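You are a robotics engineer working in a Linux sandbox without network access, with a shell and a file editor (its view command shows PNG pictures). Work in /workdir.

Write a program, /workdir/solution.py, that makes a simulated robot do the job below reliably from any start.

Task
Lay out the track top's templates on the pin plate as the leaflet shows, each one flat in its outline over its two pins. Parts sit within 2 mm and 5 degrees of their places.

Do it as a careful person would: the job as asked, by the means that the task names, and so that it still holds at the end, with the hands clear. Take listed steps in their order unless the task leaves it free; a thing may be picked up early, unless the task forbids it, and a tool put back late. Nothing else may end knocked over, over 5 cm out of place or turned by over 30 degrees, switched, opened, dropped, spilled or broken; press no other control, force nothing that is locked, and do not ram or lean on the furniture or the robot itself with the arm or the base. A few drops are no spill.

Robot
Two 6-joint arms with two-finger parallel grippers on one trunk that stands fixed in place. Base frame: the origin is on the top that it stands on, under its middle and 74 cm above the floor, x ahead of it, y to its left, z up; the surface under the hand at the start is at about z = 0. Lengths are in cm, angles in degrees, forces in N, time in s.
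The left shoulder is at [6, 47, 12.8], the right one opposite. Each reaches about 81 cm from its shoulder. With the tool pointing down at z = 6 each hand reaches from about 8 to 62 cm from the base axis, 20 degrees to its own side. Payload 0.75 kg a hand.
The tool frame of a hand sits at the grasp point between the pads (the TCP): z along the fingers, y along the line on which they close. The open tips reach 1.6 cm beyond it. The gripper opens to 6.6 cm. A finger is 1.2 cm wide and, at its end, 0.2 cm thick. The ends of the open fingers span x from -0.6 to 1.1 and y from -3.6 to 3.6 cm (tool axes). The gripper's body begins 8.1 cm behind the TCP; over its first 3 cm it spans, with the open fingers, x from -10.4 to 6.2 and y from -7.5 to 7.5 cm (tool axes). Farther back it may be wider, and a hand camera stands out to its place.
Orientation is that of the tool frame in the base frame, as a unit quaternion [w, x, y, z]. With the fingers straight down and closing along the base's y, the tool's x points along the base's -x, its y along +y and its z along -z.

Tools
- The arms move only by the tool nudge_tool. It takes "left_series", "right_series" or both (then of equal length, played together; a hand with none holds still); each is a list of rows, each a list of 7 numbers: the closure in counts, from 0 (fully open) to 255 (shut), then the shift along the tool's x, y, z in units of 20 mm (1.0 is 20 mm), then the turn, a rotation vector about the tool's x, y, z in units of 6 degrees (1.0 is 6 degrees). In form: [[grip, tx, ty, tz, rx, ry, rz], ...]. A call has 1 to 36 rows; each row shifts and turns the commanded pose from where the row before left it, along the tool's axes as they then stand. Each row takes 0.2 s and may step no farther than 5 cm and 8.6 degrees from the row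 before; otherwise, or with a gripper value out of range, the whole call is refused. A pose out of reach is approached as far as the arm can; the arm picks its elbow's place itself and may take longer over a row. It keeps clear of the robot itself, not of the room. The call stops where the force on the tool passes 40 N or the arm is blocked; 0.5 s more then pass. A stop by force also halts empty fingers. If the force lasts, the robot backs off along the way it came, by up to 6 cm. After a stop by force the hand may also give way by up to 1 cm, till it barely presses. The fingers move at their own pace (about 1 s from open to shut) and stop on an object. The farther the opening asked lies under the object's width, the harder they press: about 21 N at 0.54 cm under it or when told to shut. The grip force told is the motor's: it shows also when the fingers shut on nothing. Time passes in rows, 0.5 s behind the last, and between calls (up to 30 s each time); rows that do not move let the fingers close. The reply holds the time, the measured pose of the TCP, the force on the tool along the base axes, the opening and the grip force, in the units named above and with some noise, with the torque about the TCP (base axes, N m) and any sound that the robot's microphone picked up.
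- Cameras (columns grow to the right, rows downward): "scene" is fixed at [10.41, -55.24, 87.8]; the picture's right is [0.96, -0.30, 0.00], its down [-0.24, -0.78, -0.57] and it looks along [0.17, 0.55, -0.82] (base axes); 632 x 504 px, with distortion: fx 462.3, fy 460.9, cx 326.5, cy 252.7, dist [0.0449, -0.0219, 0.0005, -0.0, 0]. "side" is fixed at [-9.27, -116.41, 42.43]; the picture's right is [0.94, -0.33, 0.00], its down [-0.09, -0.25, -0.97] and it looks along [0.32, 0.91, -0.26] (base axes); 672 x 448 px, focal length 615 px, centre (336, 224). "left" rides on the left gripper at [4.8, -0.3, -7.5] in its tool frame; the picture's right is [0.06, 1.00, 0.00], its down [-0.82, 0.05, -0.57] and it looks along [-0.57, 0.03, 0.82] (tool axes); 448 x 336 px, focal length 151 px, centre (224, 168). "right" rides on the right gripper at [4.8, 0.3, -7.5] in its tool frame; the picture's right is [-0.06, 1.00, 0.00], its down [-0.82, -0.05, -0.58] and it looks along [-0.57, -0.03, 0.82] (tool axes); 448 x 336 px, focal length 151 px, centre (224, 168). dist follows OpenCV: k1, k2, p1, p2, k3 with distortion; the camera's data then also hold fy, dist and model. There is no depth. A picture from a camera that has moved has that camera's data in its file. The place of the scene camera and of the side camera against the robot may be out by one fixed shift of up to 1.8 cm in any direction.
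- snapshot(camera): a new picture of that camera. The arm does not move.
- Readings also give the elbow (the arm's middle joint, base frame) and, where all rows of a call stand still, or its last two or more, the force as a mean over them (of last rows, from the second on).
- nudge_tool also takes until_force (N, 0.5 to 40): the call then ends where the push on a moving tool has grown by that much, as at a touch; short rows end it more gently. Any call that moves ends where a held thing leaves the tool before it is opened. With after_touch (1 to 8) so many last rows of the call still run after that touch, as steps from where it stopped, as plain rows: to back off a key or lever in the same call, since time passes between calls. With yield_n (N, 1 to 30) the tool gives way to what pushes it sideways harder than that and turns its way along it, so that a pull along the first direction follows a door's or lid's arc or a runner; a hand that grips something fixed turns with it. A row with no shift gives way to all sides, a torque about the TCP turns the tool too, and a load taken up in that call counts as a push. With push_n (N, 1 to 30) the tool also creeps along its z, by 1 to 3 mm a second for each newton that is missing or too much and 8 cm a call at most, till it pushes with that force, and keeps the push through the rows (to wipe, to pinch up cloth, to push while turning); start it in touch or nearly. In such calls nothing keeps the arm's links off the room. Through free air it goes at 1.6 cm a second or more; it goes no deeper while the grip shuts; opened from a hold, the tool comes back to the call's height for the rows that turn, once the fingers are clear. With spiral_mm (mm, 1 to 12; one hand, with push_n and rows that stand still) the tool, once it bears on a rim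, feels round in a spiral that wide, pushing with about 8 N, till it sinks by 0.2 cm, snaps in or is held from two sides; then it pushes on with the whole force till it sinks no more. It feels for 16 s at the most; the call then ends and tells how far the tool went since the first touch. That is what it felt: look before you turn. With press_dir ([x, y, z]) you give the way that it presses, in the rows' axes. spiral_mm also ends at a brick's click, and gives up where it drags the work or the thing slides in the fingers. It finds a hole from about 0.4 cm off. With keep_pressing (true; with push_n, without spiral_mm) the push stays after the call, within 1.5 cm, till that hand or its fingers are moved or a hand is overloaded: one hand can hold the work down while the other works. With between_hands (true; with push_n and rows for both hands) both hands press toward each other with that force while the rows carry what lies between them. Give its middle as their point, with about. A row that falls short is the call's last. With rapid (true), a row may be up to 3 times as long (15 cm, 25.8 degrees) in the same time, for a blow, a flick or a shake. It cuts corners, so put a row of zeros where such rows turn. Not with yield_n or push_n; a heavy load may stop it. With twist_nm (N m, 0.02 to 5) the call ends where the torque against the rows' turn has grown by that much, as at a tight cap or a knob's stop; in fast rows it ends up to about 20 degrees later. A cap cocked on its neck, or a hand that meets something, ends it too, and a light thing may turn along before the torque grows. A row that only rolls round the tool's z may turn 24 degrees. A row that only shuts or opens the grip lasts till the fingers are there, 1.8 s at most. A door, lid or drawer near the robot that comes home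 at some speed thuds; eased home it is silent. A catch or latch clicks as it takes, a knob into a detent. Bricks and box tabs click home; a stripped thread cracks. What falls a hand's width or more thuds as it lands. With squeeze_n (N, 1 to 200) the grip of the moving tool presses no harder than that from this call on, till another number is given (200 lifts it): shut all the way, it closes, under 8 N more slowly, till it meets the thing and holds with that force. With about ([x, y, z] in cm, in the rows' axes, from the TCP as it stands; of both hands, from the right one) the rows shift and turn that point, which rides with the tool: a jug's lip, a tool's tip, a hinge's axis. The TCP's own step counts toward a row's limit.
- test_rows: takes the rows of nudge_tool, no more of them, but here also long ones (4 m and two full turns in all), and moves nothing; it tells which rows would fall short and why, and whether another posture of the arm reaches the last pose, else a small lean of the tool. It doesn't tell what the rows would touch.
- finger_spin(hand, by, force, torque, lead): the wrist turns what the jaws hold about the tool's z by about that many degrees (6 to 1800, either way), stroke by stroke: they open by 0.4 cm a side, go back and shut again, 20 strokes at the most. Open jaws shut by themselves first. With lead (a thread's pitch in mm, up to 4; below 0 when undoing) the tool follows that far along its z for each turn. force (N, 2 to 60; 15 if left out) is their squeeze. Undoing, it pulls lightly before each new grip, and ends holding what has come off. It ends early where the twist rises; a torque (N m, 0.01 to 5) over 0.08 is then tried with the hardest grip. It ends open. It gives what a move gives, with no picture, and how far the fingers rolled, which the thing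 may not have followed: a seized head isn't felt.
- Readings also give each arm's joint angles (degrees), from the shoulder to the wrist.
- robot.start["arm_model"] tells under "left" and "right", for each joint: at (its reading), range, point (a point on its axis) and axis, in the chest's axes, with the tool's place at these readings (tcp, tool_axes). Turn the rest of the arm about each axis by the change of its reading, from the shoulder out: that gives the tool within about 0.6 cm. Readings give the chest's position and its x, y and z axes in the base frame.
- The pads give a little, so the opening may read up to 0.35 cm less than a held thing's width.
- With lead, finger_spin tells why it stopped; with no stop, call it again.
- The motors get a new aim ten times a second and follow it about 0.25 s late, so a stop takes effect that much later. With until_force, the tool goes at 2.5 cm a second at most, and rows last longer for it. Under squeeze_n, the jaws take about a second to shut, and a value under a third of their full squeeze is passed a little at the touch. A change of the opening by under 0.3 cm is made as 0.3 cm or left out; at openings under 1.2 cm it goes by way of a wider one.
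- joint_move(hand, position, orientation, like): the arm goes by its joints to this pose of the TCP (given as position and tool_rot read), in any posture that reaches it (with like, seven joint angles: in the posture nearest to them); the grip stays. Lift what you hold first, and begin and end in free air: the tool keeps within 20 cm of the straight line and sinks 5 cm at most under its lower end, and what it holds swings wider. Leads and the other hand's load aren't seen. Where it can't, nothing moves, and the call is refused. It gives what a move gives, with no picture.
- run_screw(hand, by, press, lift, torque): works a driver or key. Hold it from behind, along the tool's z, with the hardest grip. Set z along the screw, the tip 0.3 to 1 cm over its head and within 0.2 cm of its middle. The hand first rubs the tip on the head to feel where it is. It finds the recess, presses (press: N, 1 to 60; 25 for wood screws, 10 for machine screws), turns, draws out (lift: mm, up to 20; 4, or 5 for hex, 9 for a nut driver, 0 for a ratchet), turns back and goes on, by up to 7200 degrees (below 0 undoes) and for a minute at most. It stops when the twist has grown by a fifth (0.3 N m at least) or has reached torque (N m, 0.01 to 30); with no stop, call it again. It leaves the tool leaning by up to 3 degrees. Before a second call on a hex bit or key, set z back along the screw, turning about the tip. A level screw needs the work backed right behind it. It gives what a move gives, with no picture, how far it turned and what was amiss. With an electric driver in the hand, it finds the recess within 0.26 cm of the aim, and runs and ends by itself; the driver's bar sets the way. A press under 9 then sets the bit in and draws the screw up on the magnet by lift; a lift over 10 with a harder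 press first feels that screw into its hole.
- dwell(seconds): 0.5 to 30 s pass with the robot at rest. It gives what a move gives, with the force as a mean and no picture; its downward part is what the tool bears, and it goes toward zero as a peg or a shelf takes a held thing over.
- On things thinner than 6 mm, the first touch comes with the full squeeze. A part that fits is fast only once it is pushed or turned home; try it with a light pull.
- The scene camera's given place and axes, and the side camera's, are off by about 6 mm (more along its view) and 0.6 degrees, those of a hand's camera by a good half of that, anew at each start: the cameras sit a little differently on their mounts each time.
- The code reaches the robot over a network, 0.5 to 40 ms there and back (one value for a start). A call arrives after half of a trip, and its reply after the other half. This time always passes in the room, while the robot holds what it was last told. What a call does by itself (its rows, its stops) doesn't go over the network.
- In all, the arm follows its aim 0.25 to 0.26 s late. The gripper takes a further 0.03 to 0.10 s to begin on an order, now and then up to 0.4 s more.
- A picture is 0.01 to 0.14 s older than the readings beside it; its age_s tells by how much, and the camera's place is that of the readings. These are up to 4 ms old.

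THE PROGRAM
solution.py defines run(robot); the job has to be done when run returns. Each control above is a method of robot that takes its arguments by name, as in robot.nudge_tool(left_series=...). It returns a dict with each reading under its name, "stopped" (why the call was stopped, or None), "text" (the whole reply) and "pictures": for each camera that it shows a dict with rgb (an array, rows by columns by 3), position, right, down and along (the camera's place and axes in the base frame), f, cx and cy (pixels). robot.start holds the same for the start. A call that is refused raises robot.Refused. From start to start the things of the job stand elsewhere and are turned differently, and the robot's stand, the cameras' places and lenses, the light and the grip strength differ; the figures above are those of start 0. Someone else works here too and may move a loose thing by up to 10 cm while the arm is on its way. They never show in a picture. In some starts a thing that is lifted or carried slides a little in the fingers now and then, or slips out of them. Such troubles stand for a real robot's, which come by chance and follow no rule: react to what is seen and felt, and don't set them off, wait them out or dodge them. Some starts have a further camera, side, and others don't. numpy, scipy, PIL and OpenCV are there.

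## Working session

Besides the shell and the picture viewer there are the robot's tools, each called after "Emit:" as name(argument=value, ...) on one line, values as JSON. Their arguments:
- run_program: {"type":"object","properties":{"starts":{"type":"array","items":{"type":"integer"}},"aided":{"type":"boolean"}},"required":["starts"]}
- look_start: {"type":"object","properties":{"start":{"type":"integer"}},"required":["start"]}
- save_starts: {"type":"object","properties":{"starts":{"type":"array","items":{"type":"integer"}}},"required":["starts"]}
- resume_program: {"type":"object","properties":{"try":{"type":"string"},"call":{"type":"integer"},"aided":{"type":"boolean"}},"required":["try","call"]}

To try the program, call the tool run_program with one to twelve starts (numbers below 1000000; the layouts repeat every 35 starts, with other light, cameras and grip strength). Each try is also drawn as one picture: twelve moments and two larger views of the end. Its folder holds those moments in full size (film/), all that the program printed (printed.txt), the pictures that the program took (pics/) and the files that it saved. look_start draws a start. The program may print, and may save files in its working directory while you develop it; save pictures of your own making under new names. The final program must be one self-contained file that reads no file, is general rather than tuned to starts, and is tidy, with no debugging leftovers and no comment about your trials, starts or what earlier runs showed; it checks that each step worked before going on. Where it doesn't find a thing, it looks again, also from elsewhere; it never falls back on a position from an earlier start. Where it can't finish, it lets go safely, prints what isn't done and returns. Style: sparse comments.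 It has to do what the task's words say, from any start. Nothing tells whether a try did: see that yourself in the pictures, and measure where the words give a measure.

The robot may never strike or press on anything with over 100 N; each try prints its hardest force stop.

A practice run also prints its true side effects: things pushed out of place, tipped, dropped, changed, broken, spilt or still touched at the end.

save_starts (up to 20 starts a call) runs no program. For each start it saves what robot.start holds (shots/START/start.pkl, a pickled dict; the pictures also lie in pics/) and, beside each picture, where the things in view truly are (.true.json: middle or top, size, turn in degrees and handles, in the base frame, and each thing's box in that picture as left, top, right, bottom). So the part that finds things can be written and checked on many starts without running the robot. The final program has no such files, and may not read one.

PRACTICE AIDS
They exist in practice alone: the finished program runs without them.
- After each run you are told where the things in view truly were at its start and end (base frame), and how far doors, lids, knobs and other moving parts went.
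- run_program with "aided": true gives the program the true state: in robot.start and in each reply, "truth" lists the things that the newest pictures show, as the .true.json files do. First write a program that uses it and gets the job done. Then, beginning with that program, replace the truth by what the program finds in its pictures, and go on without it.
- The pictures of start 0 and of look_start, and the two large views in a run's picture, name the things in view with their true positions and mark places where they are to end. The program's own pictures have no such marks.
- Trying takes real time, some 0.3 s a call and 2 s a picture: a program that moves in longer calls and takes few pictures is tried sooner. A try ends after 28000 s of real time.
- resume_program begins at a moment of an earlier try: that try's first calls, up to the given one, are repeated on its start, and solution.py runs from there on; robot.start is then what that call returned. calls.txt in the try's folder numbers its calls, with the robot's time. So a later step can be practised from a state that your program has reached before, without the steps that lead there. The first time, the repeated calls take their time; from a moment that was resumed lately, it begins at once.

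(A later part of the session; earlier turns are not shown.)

View /workdir/start0/pics/000_side.png

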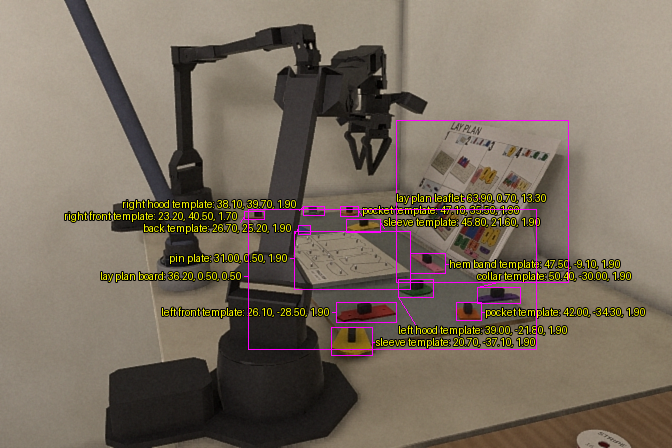

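```bash
cd /workdir && wc -l src/*.py && cat src/a_model.py src/b_vision.py
```

```text
  161 src/a_model.py
  314 src/b_vision.py
   89 src/c_kin.py
  201 src/d_motion.py
  450 src/e_job.py
 1215 total
"""Lays the track top's templates on the pin plate, in the leaflet's order.

The hand cameras do all measuring. Each arm is first calibrated on the plate's printed outlines, so
the working frame is the plate's: origin under its middle on the table, axes along its edges. Units: cm.
"""
from collections import namedtuple
from copy import copy
from itertools import product

import cv2
import numpy as np
from numpy.linalg import inv, norm
from scipy.linalg import block_diag
from scipy.optimize import least_squares
from scipy.spatial.transform import Rotation

BOARD_Z, PLATE_Z, PIN_HEIGHT = 0.9, 2.1, 0.8
PLATE_HALF = np.array([10.0, 15.2])
BOARD_LOW, BOARD_HIGH = np.array([-10.8, -39.0]), np.array([21.2, 39.0])
THICK, HEIGHT, HOLE_RADIUS, HANDLE_WIDTH = 0.4, 2.0, 0.21, 1.14

Kind = namedtuple("Kind", "colour outline holes handle")
Slot = namedtuple("Slot", "name kind step x y yaw")


def mirrored(points):
    return [(x, -y) for x, y in points[::-1]]


def symmetric(half):
    return half + mirrored([p for p in half if p[1]])


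FRONT = [(-4.8, -2), (1.4, -2), (1.9, -1.4), (3, -1.2), (4.2, -1.3), (4.8, .5), (3.9, .8), (3.5, 1.4), (3.4, 2),
         (-4.8, 2)]
BACK = symmetric([(-4.8, -3.8), (1.4, -3.8), (2, -3.2), (3, -3), (4.2, -3.1), (4.8, -1.3), (4.4, -.7)])
SLEEVE = symmetric([(-4.2, -1.7), (2.6, -3), (3.1, -2), (3.9, -1.1), (4.2, 0)])
HOOD = [(-2.6, -2.2), (2.9, -2.2), (2.9, .4), (2.4, 1.7), (1.3, 2.4), (-.4, 2.4), (-2.2, 2), (-2.8, -.5)]
POCKET = symmetric([(-2, -1), (-1.2, -1.7), (2, -1.7)])
COLLAR = [(-3.8, -1.1), (3.8, -1.1), (3.8, .2), (3.1, .9), (1.5, 1.2), (-1.5, 1.2), (-3.1, .9), (-3.8, .2)]
HEM = symmetric([(-5.5, -1.1), (5.5, -1.1)])

# A template's frame: origin on its underside, x through both holes and along the handle.
KINDS = {
    "back": Kind("blue", BACK, (-3.8, 3.4), (-1.07, 1.07)),
    "right front": Kind("red", FRONT, (-3.3, 2.2), (-1.07, 1.07)),
    "left front": Kind("red", mirrored(FRONT), (-3.6, 2.6), (-1.07, 1.07)),
    "sleeve": Kind("yellow", SLEEVE, (-3.2, 3.2), (-1.07, 1.07)),
    "right hood": Kind("green", HOOD, (-1.7, 1.8), (-.97, 1.17)),
    "left hood": Kind("green", mirrored(HOOD), (-1.9, 2.1), (-.97, 1.17)),
    "pocket": Kind("orange", POCKET, (-1.4, 1.4), (-.77, .77)),
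    "collar": Kind("purple", COLLAR, (-2.8, 2.8), (-1.07, 1.07)),
    "hem band": Kind("pink", HEM, (-4.4, 4.4), (-1.07, 1.07)),
}
SLOTS = [
    Slot("back", "back", 2, 3.8, 6.1, 0),
    Slot("left front", "left front", 2, 3.8, 12.2, 0),
    Slot("right front", "right front", 2, 3.8, 0, 0),
    Slot("inner sleeve", "sleeve", 3, 3.8, -5.3, 0),
    Slot("outer sleeve", "sleeve", 3, 3.8, -10.6, 180),
    Slot("right hood", "right hood", 4, -4.6, 6.7, 0),
    Slot("left hood", "left hood", 4, -4.6, 11.8, 0),
    Slot("first pocket", "pocket", 4, -3.4, 2, 0),
    Slot("second pocket", "pocket", 4, -3.4, -2, 0),
    Slot("hem band", "hem band", 5, -7, -1.7, 90),
    Slot("collar", "collar", 5, -3, -9.2, 90),
]
# The leaflet leans back behind the board; its drawings are given as colour, y from its middle and height.
LEAFLET_X, LEAFLET_SLOPE, LEAFLET_HALF, LEAFLET_TOP = 23.0, .505, 21.0, 28.0
LEAFLET_PLACES = np.arange(-14, 14.1, .5)
DRAWINGS = [("blue", 4.6, 8.5), ("yellow", -1.2, 7.5), ("green", 6.5, 6.2),
            ("blue", -9.8, 8.3), ("yellow", -16, 8.4), ("green", -7.8, 5)]
# Lowest hue, highest hue and least saturation, after white balance.
COLOURS = {"red": (-13, 10, .33), "orange": (12, 32, .45), "yellow": (36, 60, .38), "green": (100, 155, .26),
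           "blue": (205, 238, .33), "purple": (248, 288, .28), "pink": (-52, -15, .23)}


# ---------------------------------------------------------------- geometry

def rot(vector):
    return cv2.Rodrigues(np.array(vector, float))[0]


def rotvec(matrix):
    return Rotation.from_matrix(matrix[:3, :3]).as_rotvec()


def pose(rotation=np.eye(3), position=(0, 0, 0)):
    result = np.eye(4)
    result[:3, :3], result[:3, 3] = rotation, position
    return result


def shift(x=0.0, y=0.0, z=0.0):
    return pose(position=(x, y, z))


def turn(axis, degrees):
    return pose(rot(np.eye(3)["xyz".index(axis)] * np.radians(degrees)))


def from_vector(v):
    return pose(rot(v[:3]), v[3:])


def to_vector(m):
    return np.r_[rotvec(m), m[:3, 3]]


def apply(m, points):
    return np.asarray(points) @ m[:3, :3].T + m[:3, 3]


def spread(degrees, lengths):
    """Information matrix of a pose with these standard deviations."""
    sigma = np.r_[np.radians(np.broadcast_to(degrees, 3)), np.broadcast_to(lengths, 3)]
    return np.diag(sigma ** -2.0)


def heading(m):
    return np.degrees(np.arctan2(m[1, 0], m[0, 0]))


def tilt(m):
    return np.degrees(np.arccos(min(1.0, abs(m[2, 2]))))


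def at_height(points, z):
    return np.c_[points, np.full(len(points), z)]


def slot_pose(slot):
    return shift(slot.x, slot.y, PLATE_Z) @ turn("z", slot.yaw)


def along_edges(polygon, step, margin=0.15):
    """Points along a closed polygon and the edge's direction at each."""
    points, directions = [], []
    polygon = np.array(polygon, float)
    for a, b in zip(polygon, np.roll(polygon, -1, axis=0)):
        length = norm(b - a)
        count = max(1, int((length - 2 * margin) / step))
        for s in margin + (np.arange(count) + .5) / count * (length - 2 * margin):
            points.append(a + (b - a) * s / length)
            directions.append((b - a) / length)
    return np.array(points), np.array(directions)


def handle_corners(kind):
    return np.array(list(product(KINDS[kind].handle, (-HANDLE_WIDTH / 2, HANDLE_WIDTH / 2), (THICK, HEIGHT))))


def printed_lines(slots):
    points, directions = [np.zeros((0, 3))], [np.zeros((0, 3))]
    for slot in slots:
        p, d = along_edges(KINDS[slot.kind].outline, .35)
        points.append(apply(slot_pose(slot), at_height(p, 0)))
        directions.append(at_height(d, 0) @ slot_pose(slot)[:3, :3].T)
    return np.vstack(points), np.vstack(directions)


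# ---------------------------------------------------------------- vision

Fit = namedtuple("Fit", "pose info inliers share")
BLEED = .35


def sample(image, pixels, method=cv2.INTER_LINEAR):
    pixels = np.asarray(pixels, np.float32)
    return cv2.remap(image, pixels[..., 0], pixels[..., 1], method, borderMode=cv2.BORDER_REPLICATE)


class View:
    """One picture of a hand camera, white-balanced and sorted into colours."""

    def __init__(self, picture):
        self.focal = picture["f"]
        self.centre = np.array([picture["cx"], picture["cy"]]) - .5
        u, _, v = np.linalg.svd(np.array([picture["right"], picture["down"], picture["along"]]).T)
        self.read = pose(u @ v, picture["position"])
        self.camera = None
        raw = picture["rgb"].astype(np.float32)
        self.size = np.array(raw.shape[1::-1])
        top = raw.max(2)
        grey = raw[(raw.min(2) > .67 * top) & (top > .45 * np.percentile(top, 90))]
        white = np.median(grey / grey.mean(1, keepdims=True), 0) * np.percentile(grey.mean(1), 60)
        self.rgb = (raw / white).astype(np.float32)
        hue, saturation, value = cv2.split(cv2.cvtColor(cv2.GaussianBlur(self.rgb, (0, 0), .6), cv2.COLOR_RGB2HSV))
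        hue = np.where(hue > 300, hue - 360, hue)
        vivid = saturation * value > .075
        self.masks = {name: ((hue > low) & (hue < high) & (saturation > least) & vivid).astype(np.uint8)
                      for name, (low, high, least) in COLOURS.items()}
        self.coloured = (vivid & (saturation > .26)).astype(np.uint8)
        dark = ((value < .42) & (self.coloured == 0)).astype(np.uint8)
        self.dark = cv2.morphologyEx(dark, cv2.MORPH_OPEN, np.ones((5, 5), np.uint8))
        light = np.log(self.rgb.mean(2) + .05)
        closed = cv2.morphologyEx(light, cv2.MORPH_CLOSE, np.ones((5, 5), np.uint8))
        pale = cv2.erode(((closed > -.55) & (self.coloured == 0)).astype(np.uint8), np.ones((3, 3), np.uint8))
        self.lines = (closed - light) * pale
        self.pale = pale

    def project(self, points):
        return points[..., :2] / np.maximum(points[..., 2:], .5) * self.focal + self.centre

    def inside(self, points, border=4):
        pixels = self.project(points)
        return (points[..., 2] > 2) & np.all((pixels > border) & (pixels < self.size - 1 - border), -1)

    def on_plane(self, pixels, z):
        rays = np.c_[(pixels - self.centre) / self.focal, np.ones(len(pixels))] @ self.camera[:3, :3].T
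        return self.camera[:3, 3] + rays * (z - self.camera[2, 3]) / np.minimum(rays[:, 2:], -.05)

    def without(self, slots, colour):
        """A copy that is blind where the templates of this colour lie in these slots."""
        covered = np.zeros_like(self.dark)
        for slot in slots:
            corners = apply(inv(self.camera) @ slot_pose(slot), at_height(KINDS[slot.kind].outline, THICK * .7))
            if KINDS[slot.kind].colour == colour and corners[:, 2].min() > 1:
                cv2.fillPoly(covered, [np.int32(self.project(corners))], 1)
        covered = cv2.dilate(covered, np.ones((5, 5), np.uint8))
        view = copy(self)
        view.dark, view.masks = self.dark | covered, {colour: self.masks[colour] & ~covered}
        return view

    def chroma(self, colour):
        """How much of one hue each pixel holds; blind to the shading of grey things."""
        low, high, _ = COLOURS[colour]
        axis = cv2.cvtColor(np.float32([[[(low + high) / 2 % 360, 1, 1]]]), cv2.COLOR_HSV2RGB)[0, 0]
        axis -= axis.mean()
        return self.rgb @ (axis / norm(axis))

    def across(self, image, m, points, directions, reach):
        """Profiles of an image across the projected edges."""
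        seen = apply(m, points)
        pixels = self.project(seen)
        tangent = self.project(seen + .01 * directions @ m[:3, :3].T) - pixels
        tangent /= norm(tangent, axis=1)[:, None] + 1e-12
        normal = np.c_[-tangent[:, 1], tangent[:, 0]]
        offsets = np.arange(-reach, reach + .01, .5)
        grid = pixels[:, None] + normal[:, None] * offsets[None, :, None]
        profiles = sum(sample(image, grid + k * tangent[:, None]) for k in (-.7, 0, .7)) / 3
        return pixels, normal, offsets, profiles.astype(np.float32), self.inside(seen)


def nearest_peak(response, offsets, least):
    """For each row: whether it has a peak, and the place of the one nearest to its middle."""
    middle = response[:, 1:-1]
    peaks = (middle > response[:, :-2]) & (middle >= response[:, 2:]) & (middle > least)
    best = np.argmin(np.where(peaks, abs(offsets[1:-1]), 99), 1)
    rows = np.arange(len(response))
    a, b, c = (response[rows, best + k] for k in range(3))
    return peaks[rows, best], offsets[best + 1] + .25 * (a - c) / np.minimum(a - 2 * b + c, -1e-9)


def line_marks(view, m, lines, reach):
    """Where the printed lines lie in the picture: points, pixels, normals, sigmas and the number sought."""
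    points, directions = lines
    pixels, normal, offsets, profiles, ok = view.across(view.lines, m, points, directions, reach + 1)
    for side in (-2, 0, 2):
        ok &= sample(view.pale, (pixels + side * normal)[None], cv2.INTER_NEAREST)[0] > 0
    found, offset = nearest_peak(cv2.GaussianBlur(profiles, (5, 1), 1.0), offsets, .09)
    found &= ok
    return (points[found], (pixels + normal * offset[:, None])[found], normal[found],
            np.full(found.sum(), .25), ok.sum())


def leaflet_evidence(view):
    """For each drawing and each place of the leaflet: how much of the drawing's colour shows there."""
    window = np.array(list(product(np.linspace(-1, 1, 5), np.linspace(-1.2, 1.8, 7))))
    evidence = []
    for colour, y, z in DRAWINGS:
        y, z = np.broadcast_arrays(LEAFLET_PLACES[:, None] + y + window[:, 0], z + window[:, 1])
        seen = apply(inv(view.camera), np.stack([LEAFLET_X + LEAFLET_SLOPE * z, y, z], -1))
        hits = sample(view.masks[colour], view.project(seen), cv2.INTER_NEAREST) * view.inside(seen)
        evidence.append(np.minimum(2 * hits.mean(1), 1))
    return np.array(evidence)


def template_edges(kind, eye, held):
    """Edges of a template's coloured face as seen from the eye; the colour lies on their left."""
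    spec = KINDS[kind]
    p, d = along_edges(spec.outline, .22)
    points, directions = at_height(p, THICK), at_height(d, 0)
    to_eye = eye - points
    side = np.maximum(np.sum(to_eye * np.cross(directions, (0, 0, 1)), 1), 0) / norm(to_eye, axis=1)
    points[side > 0, 2] = THICK * .5
    parts = [(points, directions, .25 + 1.5 * side, np.zeros(len(p)))]
    angles = np.arange(8) * np.pi / 4
    ring = at_height(np.c_[np.cos(angles), np.sin(angles)], 0)
    for x in spec.holes:
        parts.append((ring * HOLE_RADIUS + (x, 0, THICK), np.cross(ring, (0, 0, 1)), np.full(8, .25), np.ones(8)))
    corners = handle_corners(kind)
    rays = corners - eye
    shadow = (eye + rays * (THICK - eye[2]) / np.minimum(rays[:, 2:], -.1))[:, :2].astype(np.float32)
    hull = cv2.convexHull(shadow, clockwise=True, returnPoints=False)[:, 0]
    p, d = along_edges(corners[hull], .25, .2)
    parts.append((p, d, np.full(len(p), .7), np.full(len(p), 2)))
    points, directions, sigma, group = (np.concatenate(column) for column in zip(*parts))
    rays = points - eye
    flat = eye + rays * (THICK - eye[2]) / np.minimum(rays[:, 2:], -.1)
    behind_handle = np.array([cv2.pointPolygonTest(shadow[hull], (x, y), True) > -.15 for x, y, _ in flat])
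    outline = np.float32(spec.outline)
    on_face = np.array([cv2.pointPolygonTest(outline, (x, y), True) > .3 for x, y, _ in flat])
    keep = np.where(group == 2, on_face & (not held), ~behind_handle)
    return points[keep], directions[keep], sigma[keep], group[keep]


def template_marks(view, m, kind, reach, held=False):
    """Where a template's edges lie in the picture, in the form of line_marks."""
    colour = KINDS[kind].colour
    points, directions, sigma, group = template_edges(kind, inv(m)[:3, 3], held)
    pixels, normal, offsets, profiles, ok = view.across(view.chroma(colour), m, points, directions, reach + 1.5)

    def probe(mask, offset):
        return sample(mask, (pixels + normal * np.reshape(offset, (-1, 1)))[None], cv2.INTER_NEAREST)[0] > 0

    fall = -np.gradient(cv2.GaussianBlur(profiles, (7, 1), 1.2), axis=1)
    found, offset = nearest_peak(fall[:, 1:-1], offsets[1:-1], np.maximum(.012, .4 * fall.max(1, keepdims=True)))
    rim = group == 0
    ok &= (group == 2) | ~probe(view.dark, -2.5)
    ok &= ~(rim & probe(view.dark, 3))
    found &= ok & probe(view.masks[colour], offset - 2)
    found &= ~(rim & (probe(view.dark, offset + 3) | probe(view.masks[colour], offset + 3)))
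    beside_other = rim & probe(view.coloured, 3) & ~probe(view.masks[colour], 3)
    sigma = np.where(beside_other, 2 * sigma, sigma)
    return (points[found], (pixels + normal * offset[:, None])[found], normal[found], sigma[found],
            np.sum(found | (ok & ~beside_other)))


def fit_pose(view, marks, start, pivot, prior, reaches):
    """Refines a thing's pose in the camera. The prior and the result's info are about the pivot's axes.

    Blur shifts all edges of a thing alike, outward or inward; that shift is fitted too.
    """
    m, back, bleed = start, inv(pivot), 0.0
    prior = block_diag(prior, BLEED ** -2)
    for reach in reaches:
        points, pixels, normals, sigma, sought = marks(m, reach)
        if len(points) < 6:
            return Fit(m, np.zeros((6, 6)), 0, 0.0)
        for _ in range(3):
            seen = apply(m, points)
            error = np.sum((pixels - view.project(seen)) * normals, 1) - bleed
            slope = np.c_[normals, -np.sum(normals * seen[:, :2], 1) / seen[:, 2]] * view.focal / seen[:, 2:]
            slope = slope @ pivot[:3, :3]
            jacobian = np.c_[np.cross(apply(back, seen), slope), slope, np.ones(len(seen))]
            weight = sigma ** -2.0 / (1 + (error / np.maximum(.25 * reach, 1.3 * sigma)) ** 2)
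            info = jacobian.T @ (jacobian * weight[:, None])
            drift = np.r_[to_vector(back @ m @ inv(start) @ pivot), bleed]
            step = np.linalg.solve(info + prior, jacobian.T @ (weight * error) - prior @ drift)
            m, bleed = pivot @ from_vector(step[:6]) @ back @ m, bleed + step[6]
    inliers = int(np.sum(abs(error) < .3 + 1.3 * sigma))
    return Fit(m, info[:6, :6], inliers, inliers / max(sought, 1))


def fit_plate(view, camera, lines, prior, reaches):
    """The fit's pose is the camera's, in the plate's frame."""
    fit = fit_pose(view, lambda m, reach: line_marks(view, m, lines, reach), inv(camera), np.eye(4), prior, reaches)
    return fit._replace(pose=inv(fit.pose))


def search_plate(view, camera, travel):
    """Finds the plate from a camera pose that is out by several degrees and by up to travel."""
    lines, scale = printed_lines(SLOTS), 3.0
    half = PLATE_HALF + travel
    grid = np.stack(np.meshgrid(*(np.arange(-h, h, 1 / scale) for h in half), [PLATE_Z], indexing="ij"), -1)[:, :, 0]
    model = np.zeros(np.int32(2 * PLATE_HALF * scale), np.float32)
    np.add.at(model, tuple(np.int32(np.round((lines[0][:, :2] + PLATE_HALF) * scale)).T), 1)
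    model = cv2.GaussianBlur(model, (0, 0), 1) - cv2.GaussianBlur(model, (0, 0), 3)
    ink = cv2.GaussianBlur(np.minimum(view.lines, .25) * (view.lines > .07), (0, 0), 1.3)
    ink[[0, -1]] = ink[:, [0, -1]] = 0
    guesses = []
    for angles in product((-6, -3, 0, 3, 6), (-6, -3, 0, 3, 6), np.arange(-9, 10, 2.25)):
        guess = pose(rot(np.radians(angles)) @ camera[:3, :3], camera[:3, 3])
        scores = cv2.matchTemplate(sample(ink, view.project(apply(inv(guess), grid))), model, cv2.TM_CCORR)
        offset = np.array(np.unravel_index(scores.argmax(), scores.shape)) / scale - travel
        guesses.append((scores.max(), shift(*-offset) @ guess))
    guesses.sort(key=lambda g: -g[0])
    fits = [fit_plate(view, g, lines, spread(3, 1), (5, 4, 3, 3, 2, 1.5, 1.5)) for _, g in guesses[:6]]
    return max(fits, key=lambda f: f.inliers)


def fit_template(view, kind, start, prior, reaches, held=False):
    """The fit's pose is the template's, in the camera's frame."""
    return fit_pose(view, lambda m, reach: template_marks(view, m, kind, reach, held), start,
                    start @ shift(z=THICK), prior, reaches)


def rating(view, kind, fit):
    """How well a fit explains the picture: the share of edges found times the overlap with its colour."""
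    outline = view.project(apply(fit.pose, at_height(KINDS[kind].outline, THICK * .6)))
    low = np.clip(outline.min(0) - 12, 0, view.size - 2).astype(int)
    high = np.clip(outline.max(0) + 12, low + 1, view.size).astype(int)
    window = np.s_[low[1]:high[1], low[0]:high[0]]
    drawn = np.zeros((high - low)[::-1], np.uint8)
    cv2.fillPoly(drawn, [np.int32((outline - low) * 8)], 1, shift=3)
    handle = cv2.convexHull(np.int32((view.project(apply(fit.pose, handle_corners(kind))) - low) * 8))
    cv2.fillPoly(drawn, [handle], 0, shift=3)
    mask = view.masks[KINDS[kind].colour][window] & cv2.dilate(drawn, np.ones((9, 9), np.uint8))
    drawn &= 1 - view.dark[window]
    return fit.share * np.sum(drawn & mask) / max(np.sum(drawn | mask), 1)


def fit_held(view, kind, start, settled):
    """Rating and fit of a template in the fingers. A settled one keeps its pose unless it has clearly slid."""
    fit = fit_template(view, kind, start, spread(.1, .01), (3, 2, 1.5), True)
    best, margin = (rating(view, kind, fit), fit), .08 if settled else -.04
    prior = spread((.7, .8 if settled else 2.2, .8), (.2, .12, .3))
    for along, down in product((0, -.5, .5), (0, -.45, -.9)):
        fit = fit_template(view, kind, start @ shift(along, 0, down), prior, (5, 4, 3, 2, 1.5, 1.5), True)
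        score = rating(view, kind, fit)
        best, margin = (score, fit) if score > best[0] + margin else best, .08
        if best[0] > .65:
            break
    return best


def on_plate(point, margin=0.0):
    return bool(np.all(abs(point[:2]) < PLATE_HALF + margin))


def ground_level(point, margin):
    """Height of the plate, board or table at this place."""
    if on_plate(point, margin):
        return PLATE_Z
    return BOARD_Z if np.all((point[:2] > BOARD_LOW - margin) & (point[:2] < BOARD_HIGH + margin)) else 0.0


def resting(view, kind, fit):
    """A template's pose, brought forward along the line of sight where the fit has it sunk into the ground."""
    m, outline = view.camera @ fit.pose, at_height(KINDS[kind].outline, 0)
    sunk = max(ground_level(p, -.6) - p[2] for p in apply(m, np.vstack([outline * .2, outline * .5])))
    sight = view.camera[:3, 3] - m[:3, 3]
    return shift(*sight * np.clip(sunk, 0, .6) / sight[2]) @ m


def blobs(mask):
    """Pixels of each patch that is large enough to be part of a template."""
    joined = cv2.morphologyEx(mask, cv2.MORPH_CLOSE, np.ones((3, 3), np.uint8))
    count, labels, stats, _ = cv2.connectedComponentsWithStats(joined)
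    return [np.argwhere(labels == i)[:, ::-1].astype(float) for i in range(1, count) if stats[i, 4] >= 25]


def recognise(view, kinds, pixels):
    """Score, kind and fit of the template that explains a patch best; the kinds share one colour."""
    colour = KINDS[min(kinds)].colour
    middle = view.on_plane(pixels.mean(0)[None], BOARD_Z)[0]
    z = ground_level(middle, .5)
    points = view.on_plane(pixels, z + THICK)[:, :2]
    middle = (points.min(0) + points.max(0)) / 2
    scale, half = 4.0, 8.5
    steps = np.arange(-half, half, 1 / scale)
    grid = np.stack(np.meshgrid(steps + middle[0], steps + middle[1], [z + THICK], indexing="ij"), -1)[:, :, 0]
    mask = view.masks[colour].astype(np.float32)
    evidence = np.where(view.dark > 0, 0, 2 * mask - 1).astype(np.float32)
    evidence[[0, -1]] = evidence[:, [0, -1]] = 0
    evidence = np.pad(sample(evidence, view.project(apply(inv(view.camera), grid))), 8, constant_values=-.5)
    results = []
    for kind in sorted(kinds):
        guesses = []
        for yaw in range(0, 360, 10):
            outline = apply(turn("z", yaw), at_height(KINDS[kind].outline, 0))[:, 1::-1]
            stamp = np.zeros((53, 53), np.uint8)
            cv2.fillPoly(stamp, [np.int32((outline * scale + 26) * 16)], 255, cv2.LINE_AA, 4)
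            scores = cv2.matchTemplate(evidence, np.float32(stamp), cv2.TM_CCORR)
            place = middle + (np.array(np.unravel_index(scores.argmax(), scores.shape)) + 18) / scale - half
            guesses.append((scores.max(), yaw, place))
        peaks = [g for i, g in enumerate(guesses) if g[0] >= max(guesses[i - 1][0], guesses[(i + 1) % 36][0])]
        for _, yaw, place in sorted(peaks, key=lambda g: -g[0])[:4]:
            start = inv(view.camera) @ shift(*place, z) @ turn("z", yaw)
            fit = fit_template(view, kind, start, spread((5, 5, 10), (1, 1, .2)), (4, 4, 3, 3, 2, 2))
            results.append((rating(view, kind, fit), kind, fit))
    return max(results, key=lambda r: r[0])
```

```bash
cd /workdir && cat src/c_kin.py src/d_motion.py
```

```text
# ---------------------------------------------------------------- kinematics

JOINTS = (0, 1, 3, 4, 5, 6)
DOWN = pose(np.diag([-1.0, 1, -1]))


class Chain:
    """An arm's kinematics as its readings tell them; the wrist's three axes meet in a point."""

    def __init__(self, model, chest):
        self.axes, self.points, m = [], [], np.eye(4)
        for i in JOINTS:
            axis, point = np.array(model["axis"][i]), np.array(model["point"][i]) + chest
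            self.axes.append(np.round(m[:3, :3] @ axis))
            self.points.append(apply(m, point))
            r = rot(-axis / norm(axis) * np.radians(model["at"][i]))
            m = m @ pose(r, point - r @ point)
        self.home = m @ pose(np.array(model["tool_axes"]).T, np.array(model["tcp"]) + chest)
        self.home[:3, :3] = np.round(self.home[:3, :3])
        self.limits = np.array(model["range"])[list(JOINTS)]
        upper = self.points[2] - self.points[1]
        self.upper, self.crank = norm(upper), np.arctan2(upper[0], upper[2])
        self.fore, self.hand = norm(self.points[4] - self.points[2]), norm(self.home[:3, 3] - self.points[4])

    def forward(self, angles):
        m = np.eye(4)
        for axis, point, angle in zip(self.axes, self.points, np.radians(angles)):
            r = rot(axis * angle)
            m = m @ pose(r, point - r @ point)
        return m @ self.home

    def wrist(self, m):
        return m[:3, 3] - self.hand * m[:3, 2] - self.points[1]

    def inverse(self, m):
        w = self.wrist(m)
        a, b = self.upper, self.fore
        c, azimuth = np.clip(norm(w), 2, a + b - 1e-6), np.arctan2(w[1], w[0])
        shoulder = np.arctan2(norm(w[:2]), w[2]) - np.arccos((a * a + c * c - b * b) / (2 * a * c)) - self.crank
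        elbow = np.pi - np.arccos((a * a + b * b - c * c) / (2 * a * b)) + self.crank
        r = (rot((0, 0, azimuth)) @ rot((0, shoulder + elbow, 0))).T @ m[:3, :3] @ self.home[:3, :3].T
        roll, pitch, spin = np.arctan2(r[1, 2], r[0, 2]), np.arccos(np.clip(r[2, 2], -1, 1)), np.arctan2(r[2, 1], -r[2, 0])
        return np.degrees([azimuth * self.axes[0][2], shoulder, elbow, roll * self.axes[3][2], pitch,
                           spin * self.axes[5][2]])


class Calibration:
    """Maps readings to the plate's frame: six joint offsets, the camera's mount and the arm's foot."""

    SIGMA = np.r_[20, .4, .4, 2.5, 2.5, 3, np.radians([.4] * 3), [.25] * 3, 40, 40, .06]

    def __init__(self, chain, foot):
        self.chain, self.views = chain, []
        self.values = np.r_[np.zeros(12), foot]
        self.prior = self.values.copy()

    def correction(self, angles, values):
        return shift(*values[12:]) @ self.chain.forward(angles + values[:6]) @ inv(self.chain.forward(angles))

    def tool(self, read):
        return self.correction(self.chain.inverse(read), self.values) @ read

    def camera(self, read, angles, values=None):
        values = self.values if values is None else values
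        return self.correction(angles, values) @ read @ from_vector(values[6:12])

    def angles(self, tool):
        """Joint readings at which the tool truly has this pose."""
        angles = self.chain.inverse(shift(*-self.values[12:]) @ tool) - self.values[:6]
        angles[5] = (angles[5] + 180) % 360 - 180
        return angles

    def learn(self, read, angles, fit):
        covariance = inv(fit.info + spread(10, 10)) + inv(spread(.06, .025))
        self.views.append((read, angles, inv(fit.pose), np.linalg.cholesky(inv(covariance)).T))
        self.solve()
        misfits = norm(self.errors(self.values), axis=1)
        if len(misfits) > 4 and misfits.max() > 16:
            del self.views[misfits.argmax()]
            self.solve()

    def errors(self, values):
        return np.array([root @ to_vector(seen @ self.camera(r, q, values)) for r, q, seen, root in self.views])

    def solve(self):
        self.values = least_squares(lambda v: np.r_[self.errors(v).ravel(), (v - self.prior) / self.SIGMA],
                                    self.values, x_scale=self.SIGMA, max_nfev=8).x


# ---------------------------------------------------------------- motion

Load = namedtuple("Load", "kind pose")
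OPENING = 6.6
FRICTION = np.array([[.15, -.2, .1, .12, .3, .1], [-.15, -2.05, -.85, -.1, -.2, -.15]])
TRIFLE = np.array([.04, .35, .12, .1, .1, .1])
BODY = np.array(list(product((-10.4, -2, 6.2), (-7.5, 0, 7.5), (-8.1, -12))))


class Setback(Exception):
    """A step did not work; it may be tried again."""


def hand_at(x, y, z, yaw=0.0, pitch=0.0, roll=0.0):
    return shift(x, y, z) @ turn("z", yaw) @ DOWN @ turn("y", pitch) @ turn("x", roll)


def hinge(value, start, scale):
    return np.sum((np.maximum(np.asarray(value) - start, 0) / scale) ** 2)


class Arm:
    """One arm. Its poses are the tool's true ones in the plate's frame; it makes up for its joints' friction."""

    def __init__(self, robot, side):
        self.robot, self.side, self.sign = robot, side, 1 if side == "left" else -1
        self.chain = Chain(robot.start["arm_model"][side], np.array(robot.start["chest position"]))
        self.calibration = Calibration(self.chain, (-30, 0, 0))
        self.grip, self.load, self.parked = 0, None, False
        self.leaflet = LEAFLET_PLACES
        self.take(robot.start)
        self.lose_track()

    def take(self, reply):
        w, *xyz = reply[f"{self.side}_tool_rot"]
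        self.reading = pose(Rotation.from_quat([*xyz, w]).as_matrix(), reply[f"{self.side}_position"])
        self.angles = self.chain.inverse(self.reading)
        self.width = reply[f"{self.side}_gripper_width"]

    def lose_track(self):
        """After a stop the commanded pose is only known roughly."""
        self.command, self.adrift = self.reading, True
        self.backward, self.trim = np.zeros(6, int), np.zeros((2, 6))

    def anchor(self):
        """Makes the commanded pose known again; needs free air."""
        x, y, z, w = Rotation.from_matrix(self.command[:3, :3]).as_quat()
        like = np.insert(self.chain.inverse(self.command), 2, 0)
        self.adrift = False
        self.order(self.robot.joint_move, hand=self.side, position=self.command[:3, 3].tolist(),
                   orientation=[w, x, y, z], like=like.tolist())

    def order(self, control, **arguments):
        try:
            reply = control(**arguments)
        except self.robot.Refused as refusal:
            self.lose_track()
            raise Setback(f"the {self.side} arm refused a move: {refusal}") from refusal
        self.take(reply)
        if reply["stopped"]:
            self.lose_track()
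            raise Setback(f"the {self.side} arm was stopped: {reply['stopped']}")

    @property
    def tool(self):
        return self.calibration.tool(self.reading)

    @property
    def foot(self):
        return (self.chain.points[0] + self.calibration.values[12:])[:2]

    def holding(self, m):
        """The tool's pose that puts the held template at m."""
        return m @ inv(self.load.pose)

    def look(self):
        view = View(self.robot.snapshot(camera=self.side)["pictures"][self.side])
        view.camera = self.calibration.camera(view.read, self.angles)
        return view

    def strain(self, tool):
        """Nought for an easy pose; over ten where the arm can't go or would touch something."""
        angles = self.calibration.angles(tool)
        low, high = self.chain.limits.T
        margins = np.minimum(angles - low, high - angles)
        bend = angles[2] - np.degrees(self.chain.crank)
        x, y, z = apply(tool, BODY).T
        beside = np.maximum(y - self.leaflet[-1], self.leaflet[0] - y) - LEAFLET_HALF
        leaflet = np.minimum(x - LEAFLET_X - LEAFLET_SLOPE * z, np.minimum(-beside, LEAFLET_TOP - z))
        mast = np.hypot(x - self.calibration.values[12], y - self.calibration.values[13]).min()
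        return (hinge(-margins, -14, 3) + hinge(-bend, -45, 18) + hinge(-bend, -24, 2) + hinge(bend, 128, 6)
                + hinge(leaflet.max(), -2, .8) + hinge(-z.min(), -6, .5) + hinge(-mast, -8, 1.2))

    def path(self, start, goal):
        """Poses on an arc about the arm's foot; the hand turns the way that its wrist allows."""
        a, b = (complex(*(m[:2, 3] - self.foot)) for m in (start, goal))
        swing = np.angle(b / a)
        spin = np.radians(self.calibration.angles(goal)[5] - self.calibration.angles(start)[5])
        change = goal[:3, :3] @ start[:3, :3].T
        twist = np.arctan2(change[1, 0] - change[0, 1], change[0, 0] + change[1, 1])
        twist += 2 * np.pi * round((swing - self.chain.axes[5][2] * spin - twist) / (2 * np.pi))
        lean = rotvec(rot((0, 0, -twist)) @ change)
        length = norm([abs(b) - abs(a), swing * max(abs(a), abs(b)), goal[2, 3] - start[2, 3]])
        count = int(max(length / 2.4, np.degrees(np.hypot(twist, norm(lean))) / 7)) + 1
        poses = []
        for t in np.arange(1, count + 1) / count:
            p = (abs(a) + t * (abs(b) - abs(a))) * np.exp(1j * (np.angle(a) + t * swing))
            poses.append(pose(rot((0, 0, t * twist)) @ rot(t * lean) @ start[:3, :3],
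                              (*(self.foot + (p.real, p.imag)), start[2, 3] + t * (goal[2, 3] - start[2, 3]))))
        return poses

    def drawn_in(self, tool, radius):
        out = tool[:2, 3] - self.foot
        return shift(*out * (min(1, radius / norm(out)) - 1)) @ tool

    def eased(self, tool):
        """The pose, or an easier one nearer to the arm's foot; a stretched arm's readings can't be trusted."""
        options = [self.drawn_in(tool, radius) for radius in range(60, 38, -2)]
        return min(options, key=lambda m: self.strain(m) + norm(m - tool) / 4)

    def route(self, start, goal):
        """The direct path, or one nearer to the arm's foot where that is easier."""
        ends = max(self.strain(start), self.strain(goal))
        options = []
        for radius in (None, 46, 38, 30):
            stops = [start, goal] if radius is None else [start, *(self.drawn_in(m, radius) for m in (start, goal)), goal]
            poses = [m for a, b in zip(stops, stops[1:]) for m in self.path(a, b)]
            options.append((max(self.strain(m) for m in poses), poses))
            if options[-1][0] < ends + 2:
                break
        return min(options, key=lambda option: option[0])[1]

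    def swing(self, tool, rise):
        """The motion that takes the tool this much higher by the shoulder alone."""
        shoulder = self.chain.points[1] + self.calibration.values[12:]
        axis = np.cross(apply(tool, (0, 0, -self.chain.hand)) - shoulder, (0, 0, 1))
        r = rot(axis * rise / np.cross(axis, tool[:3, 3] - shoulder)[2])
        return pose(r, shoulder - r @ shoulder)

    def lead(self):
        """How far each joint's aim must lead it against friction, given the way that it goes."""
        radius = norm(self.command[:2, 3] - self.chain.points[0][:2])
        leads = FRICTION + self.trim
        leads[1, 1] -= .04 * (radius - 40)
        return leads[self.backward, range(6)]

    def rows_to(self, target):
        step, rows = to_vector(inv(self.command) @ target), []
        for left in range(int(max(norm(step[3:]) / 4.8, np.degrees(norm(step[:3])) / 8.4)) + 1, 0, -1):
            step = to_vector(inv(self.command) @ target) / left
            rows.append([self.grip, *(step[3:] / 2).tolist(), *(np.degrees(step[:3]) / 6).tolist()])
            self.command = self.command @ from_vector(step)
        return rows

    def follow(self, poses, gain):
        """Goes through the poses and learns from what each joint misses. None is turned back for a trifle."""
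        rows, asked, aim = [], self.angles, self.chain.inverse(self.command)
        for m in poses:
            change = self.calibration.angles(m) - asked
            moving = abs(change) > np.where((change < 0) == self.backward, .03, TRIFLE)
            self.backward = np.where(moving, change < 0, self.backward)
            asked = asked + change * moving
            aim = np.where(moving, asked + self.lead(), aim)
            rows += self.rows_to(self.chain.forward(aim))
        self.play(rows + [self.still_row()])
        self.trim[self.backward, range(6)] += gain * np.clip(asked - self.angles, -.6, .6)
        self.trim = np.clip(self.trim, -.8, .8)

    def still_row(self):
        return [self.grip, 0, 0, 0, 0, 0, 0]

    def play(self, rows):
        for first in range(0, len(rows), 36):
            self.order(self.robot.nudge_tool, **{f"{self.side}_series": rows[first:first + 36]})

    def set_opening(self, width, wait=False):
        self.grip = int(round(255 * (1 - width / OPENING)))
        if wait:
            self.play([self.still_row()])

    def travel(self, goal):
        """A long move; both its ends must be clear of everything."""
        if self.adrift:
            self.anchor()
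        self.trim, self.parked = self.trim / 2, False
        self.follow(self.route(self.tool, goal), .3)

    def approach(self, goal, touching=False):
        self.follow(self.path(self.tool, goal), 0 if touching else .6)

    def rise(self, height):
        """Goes straight up from where the tool is."""
        if self.tool[2, 3] < height:
            self.approach(shift(z=height - self.tool[2, 3]) @ self.tool, touching=True)

    def park(self):
        if not self.parked:
            self.travel(hand_at(self.foot[0] + 24, self.foot[1] - 3 * self.sign, 20))
            self.parked = True
```

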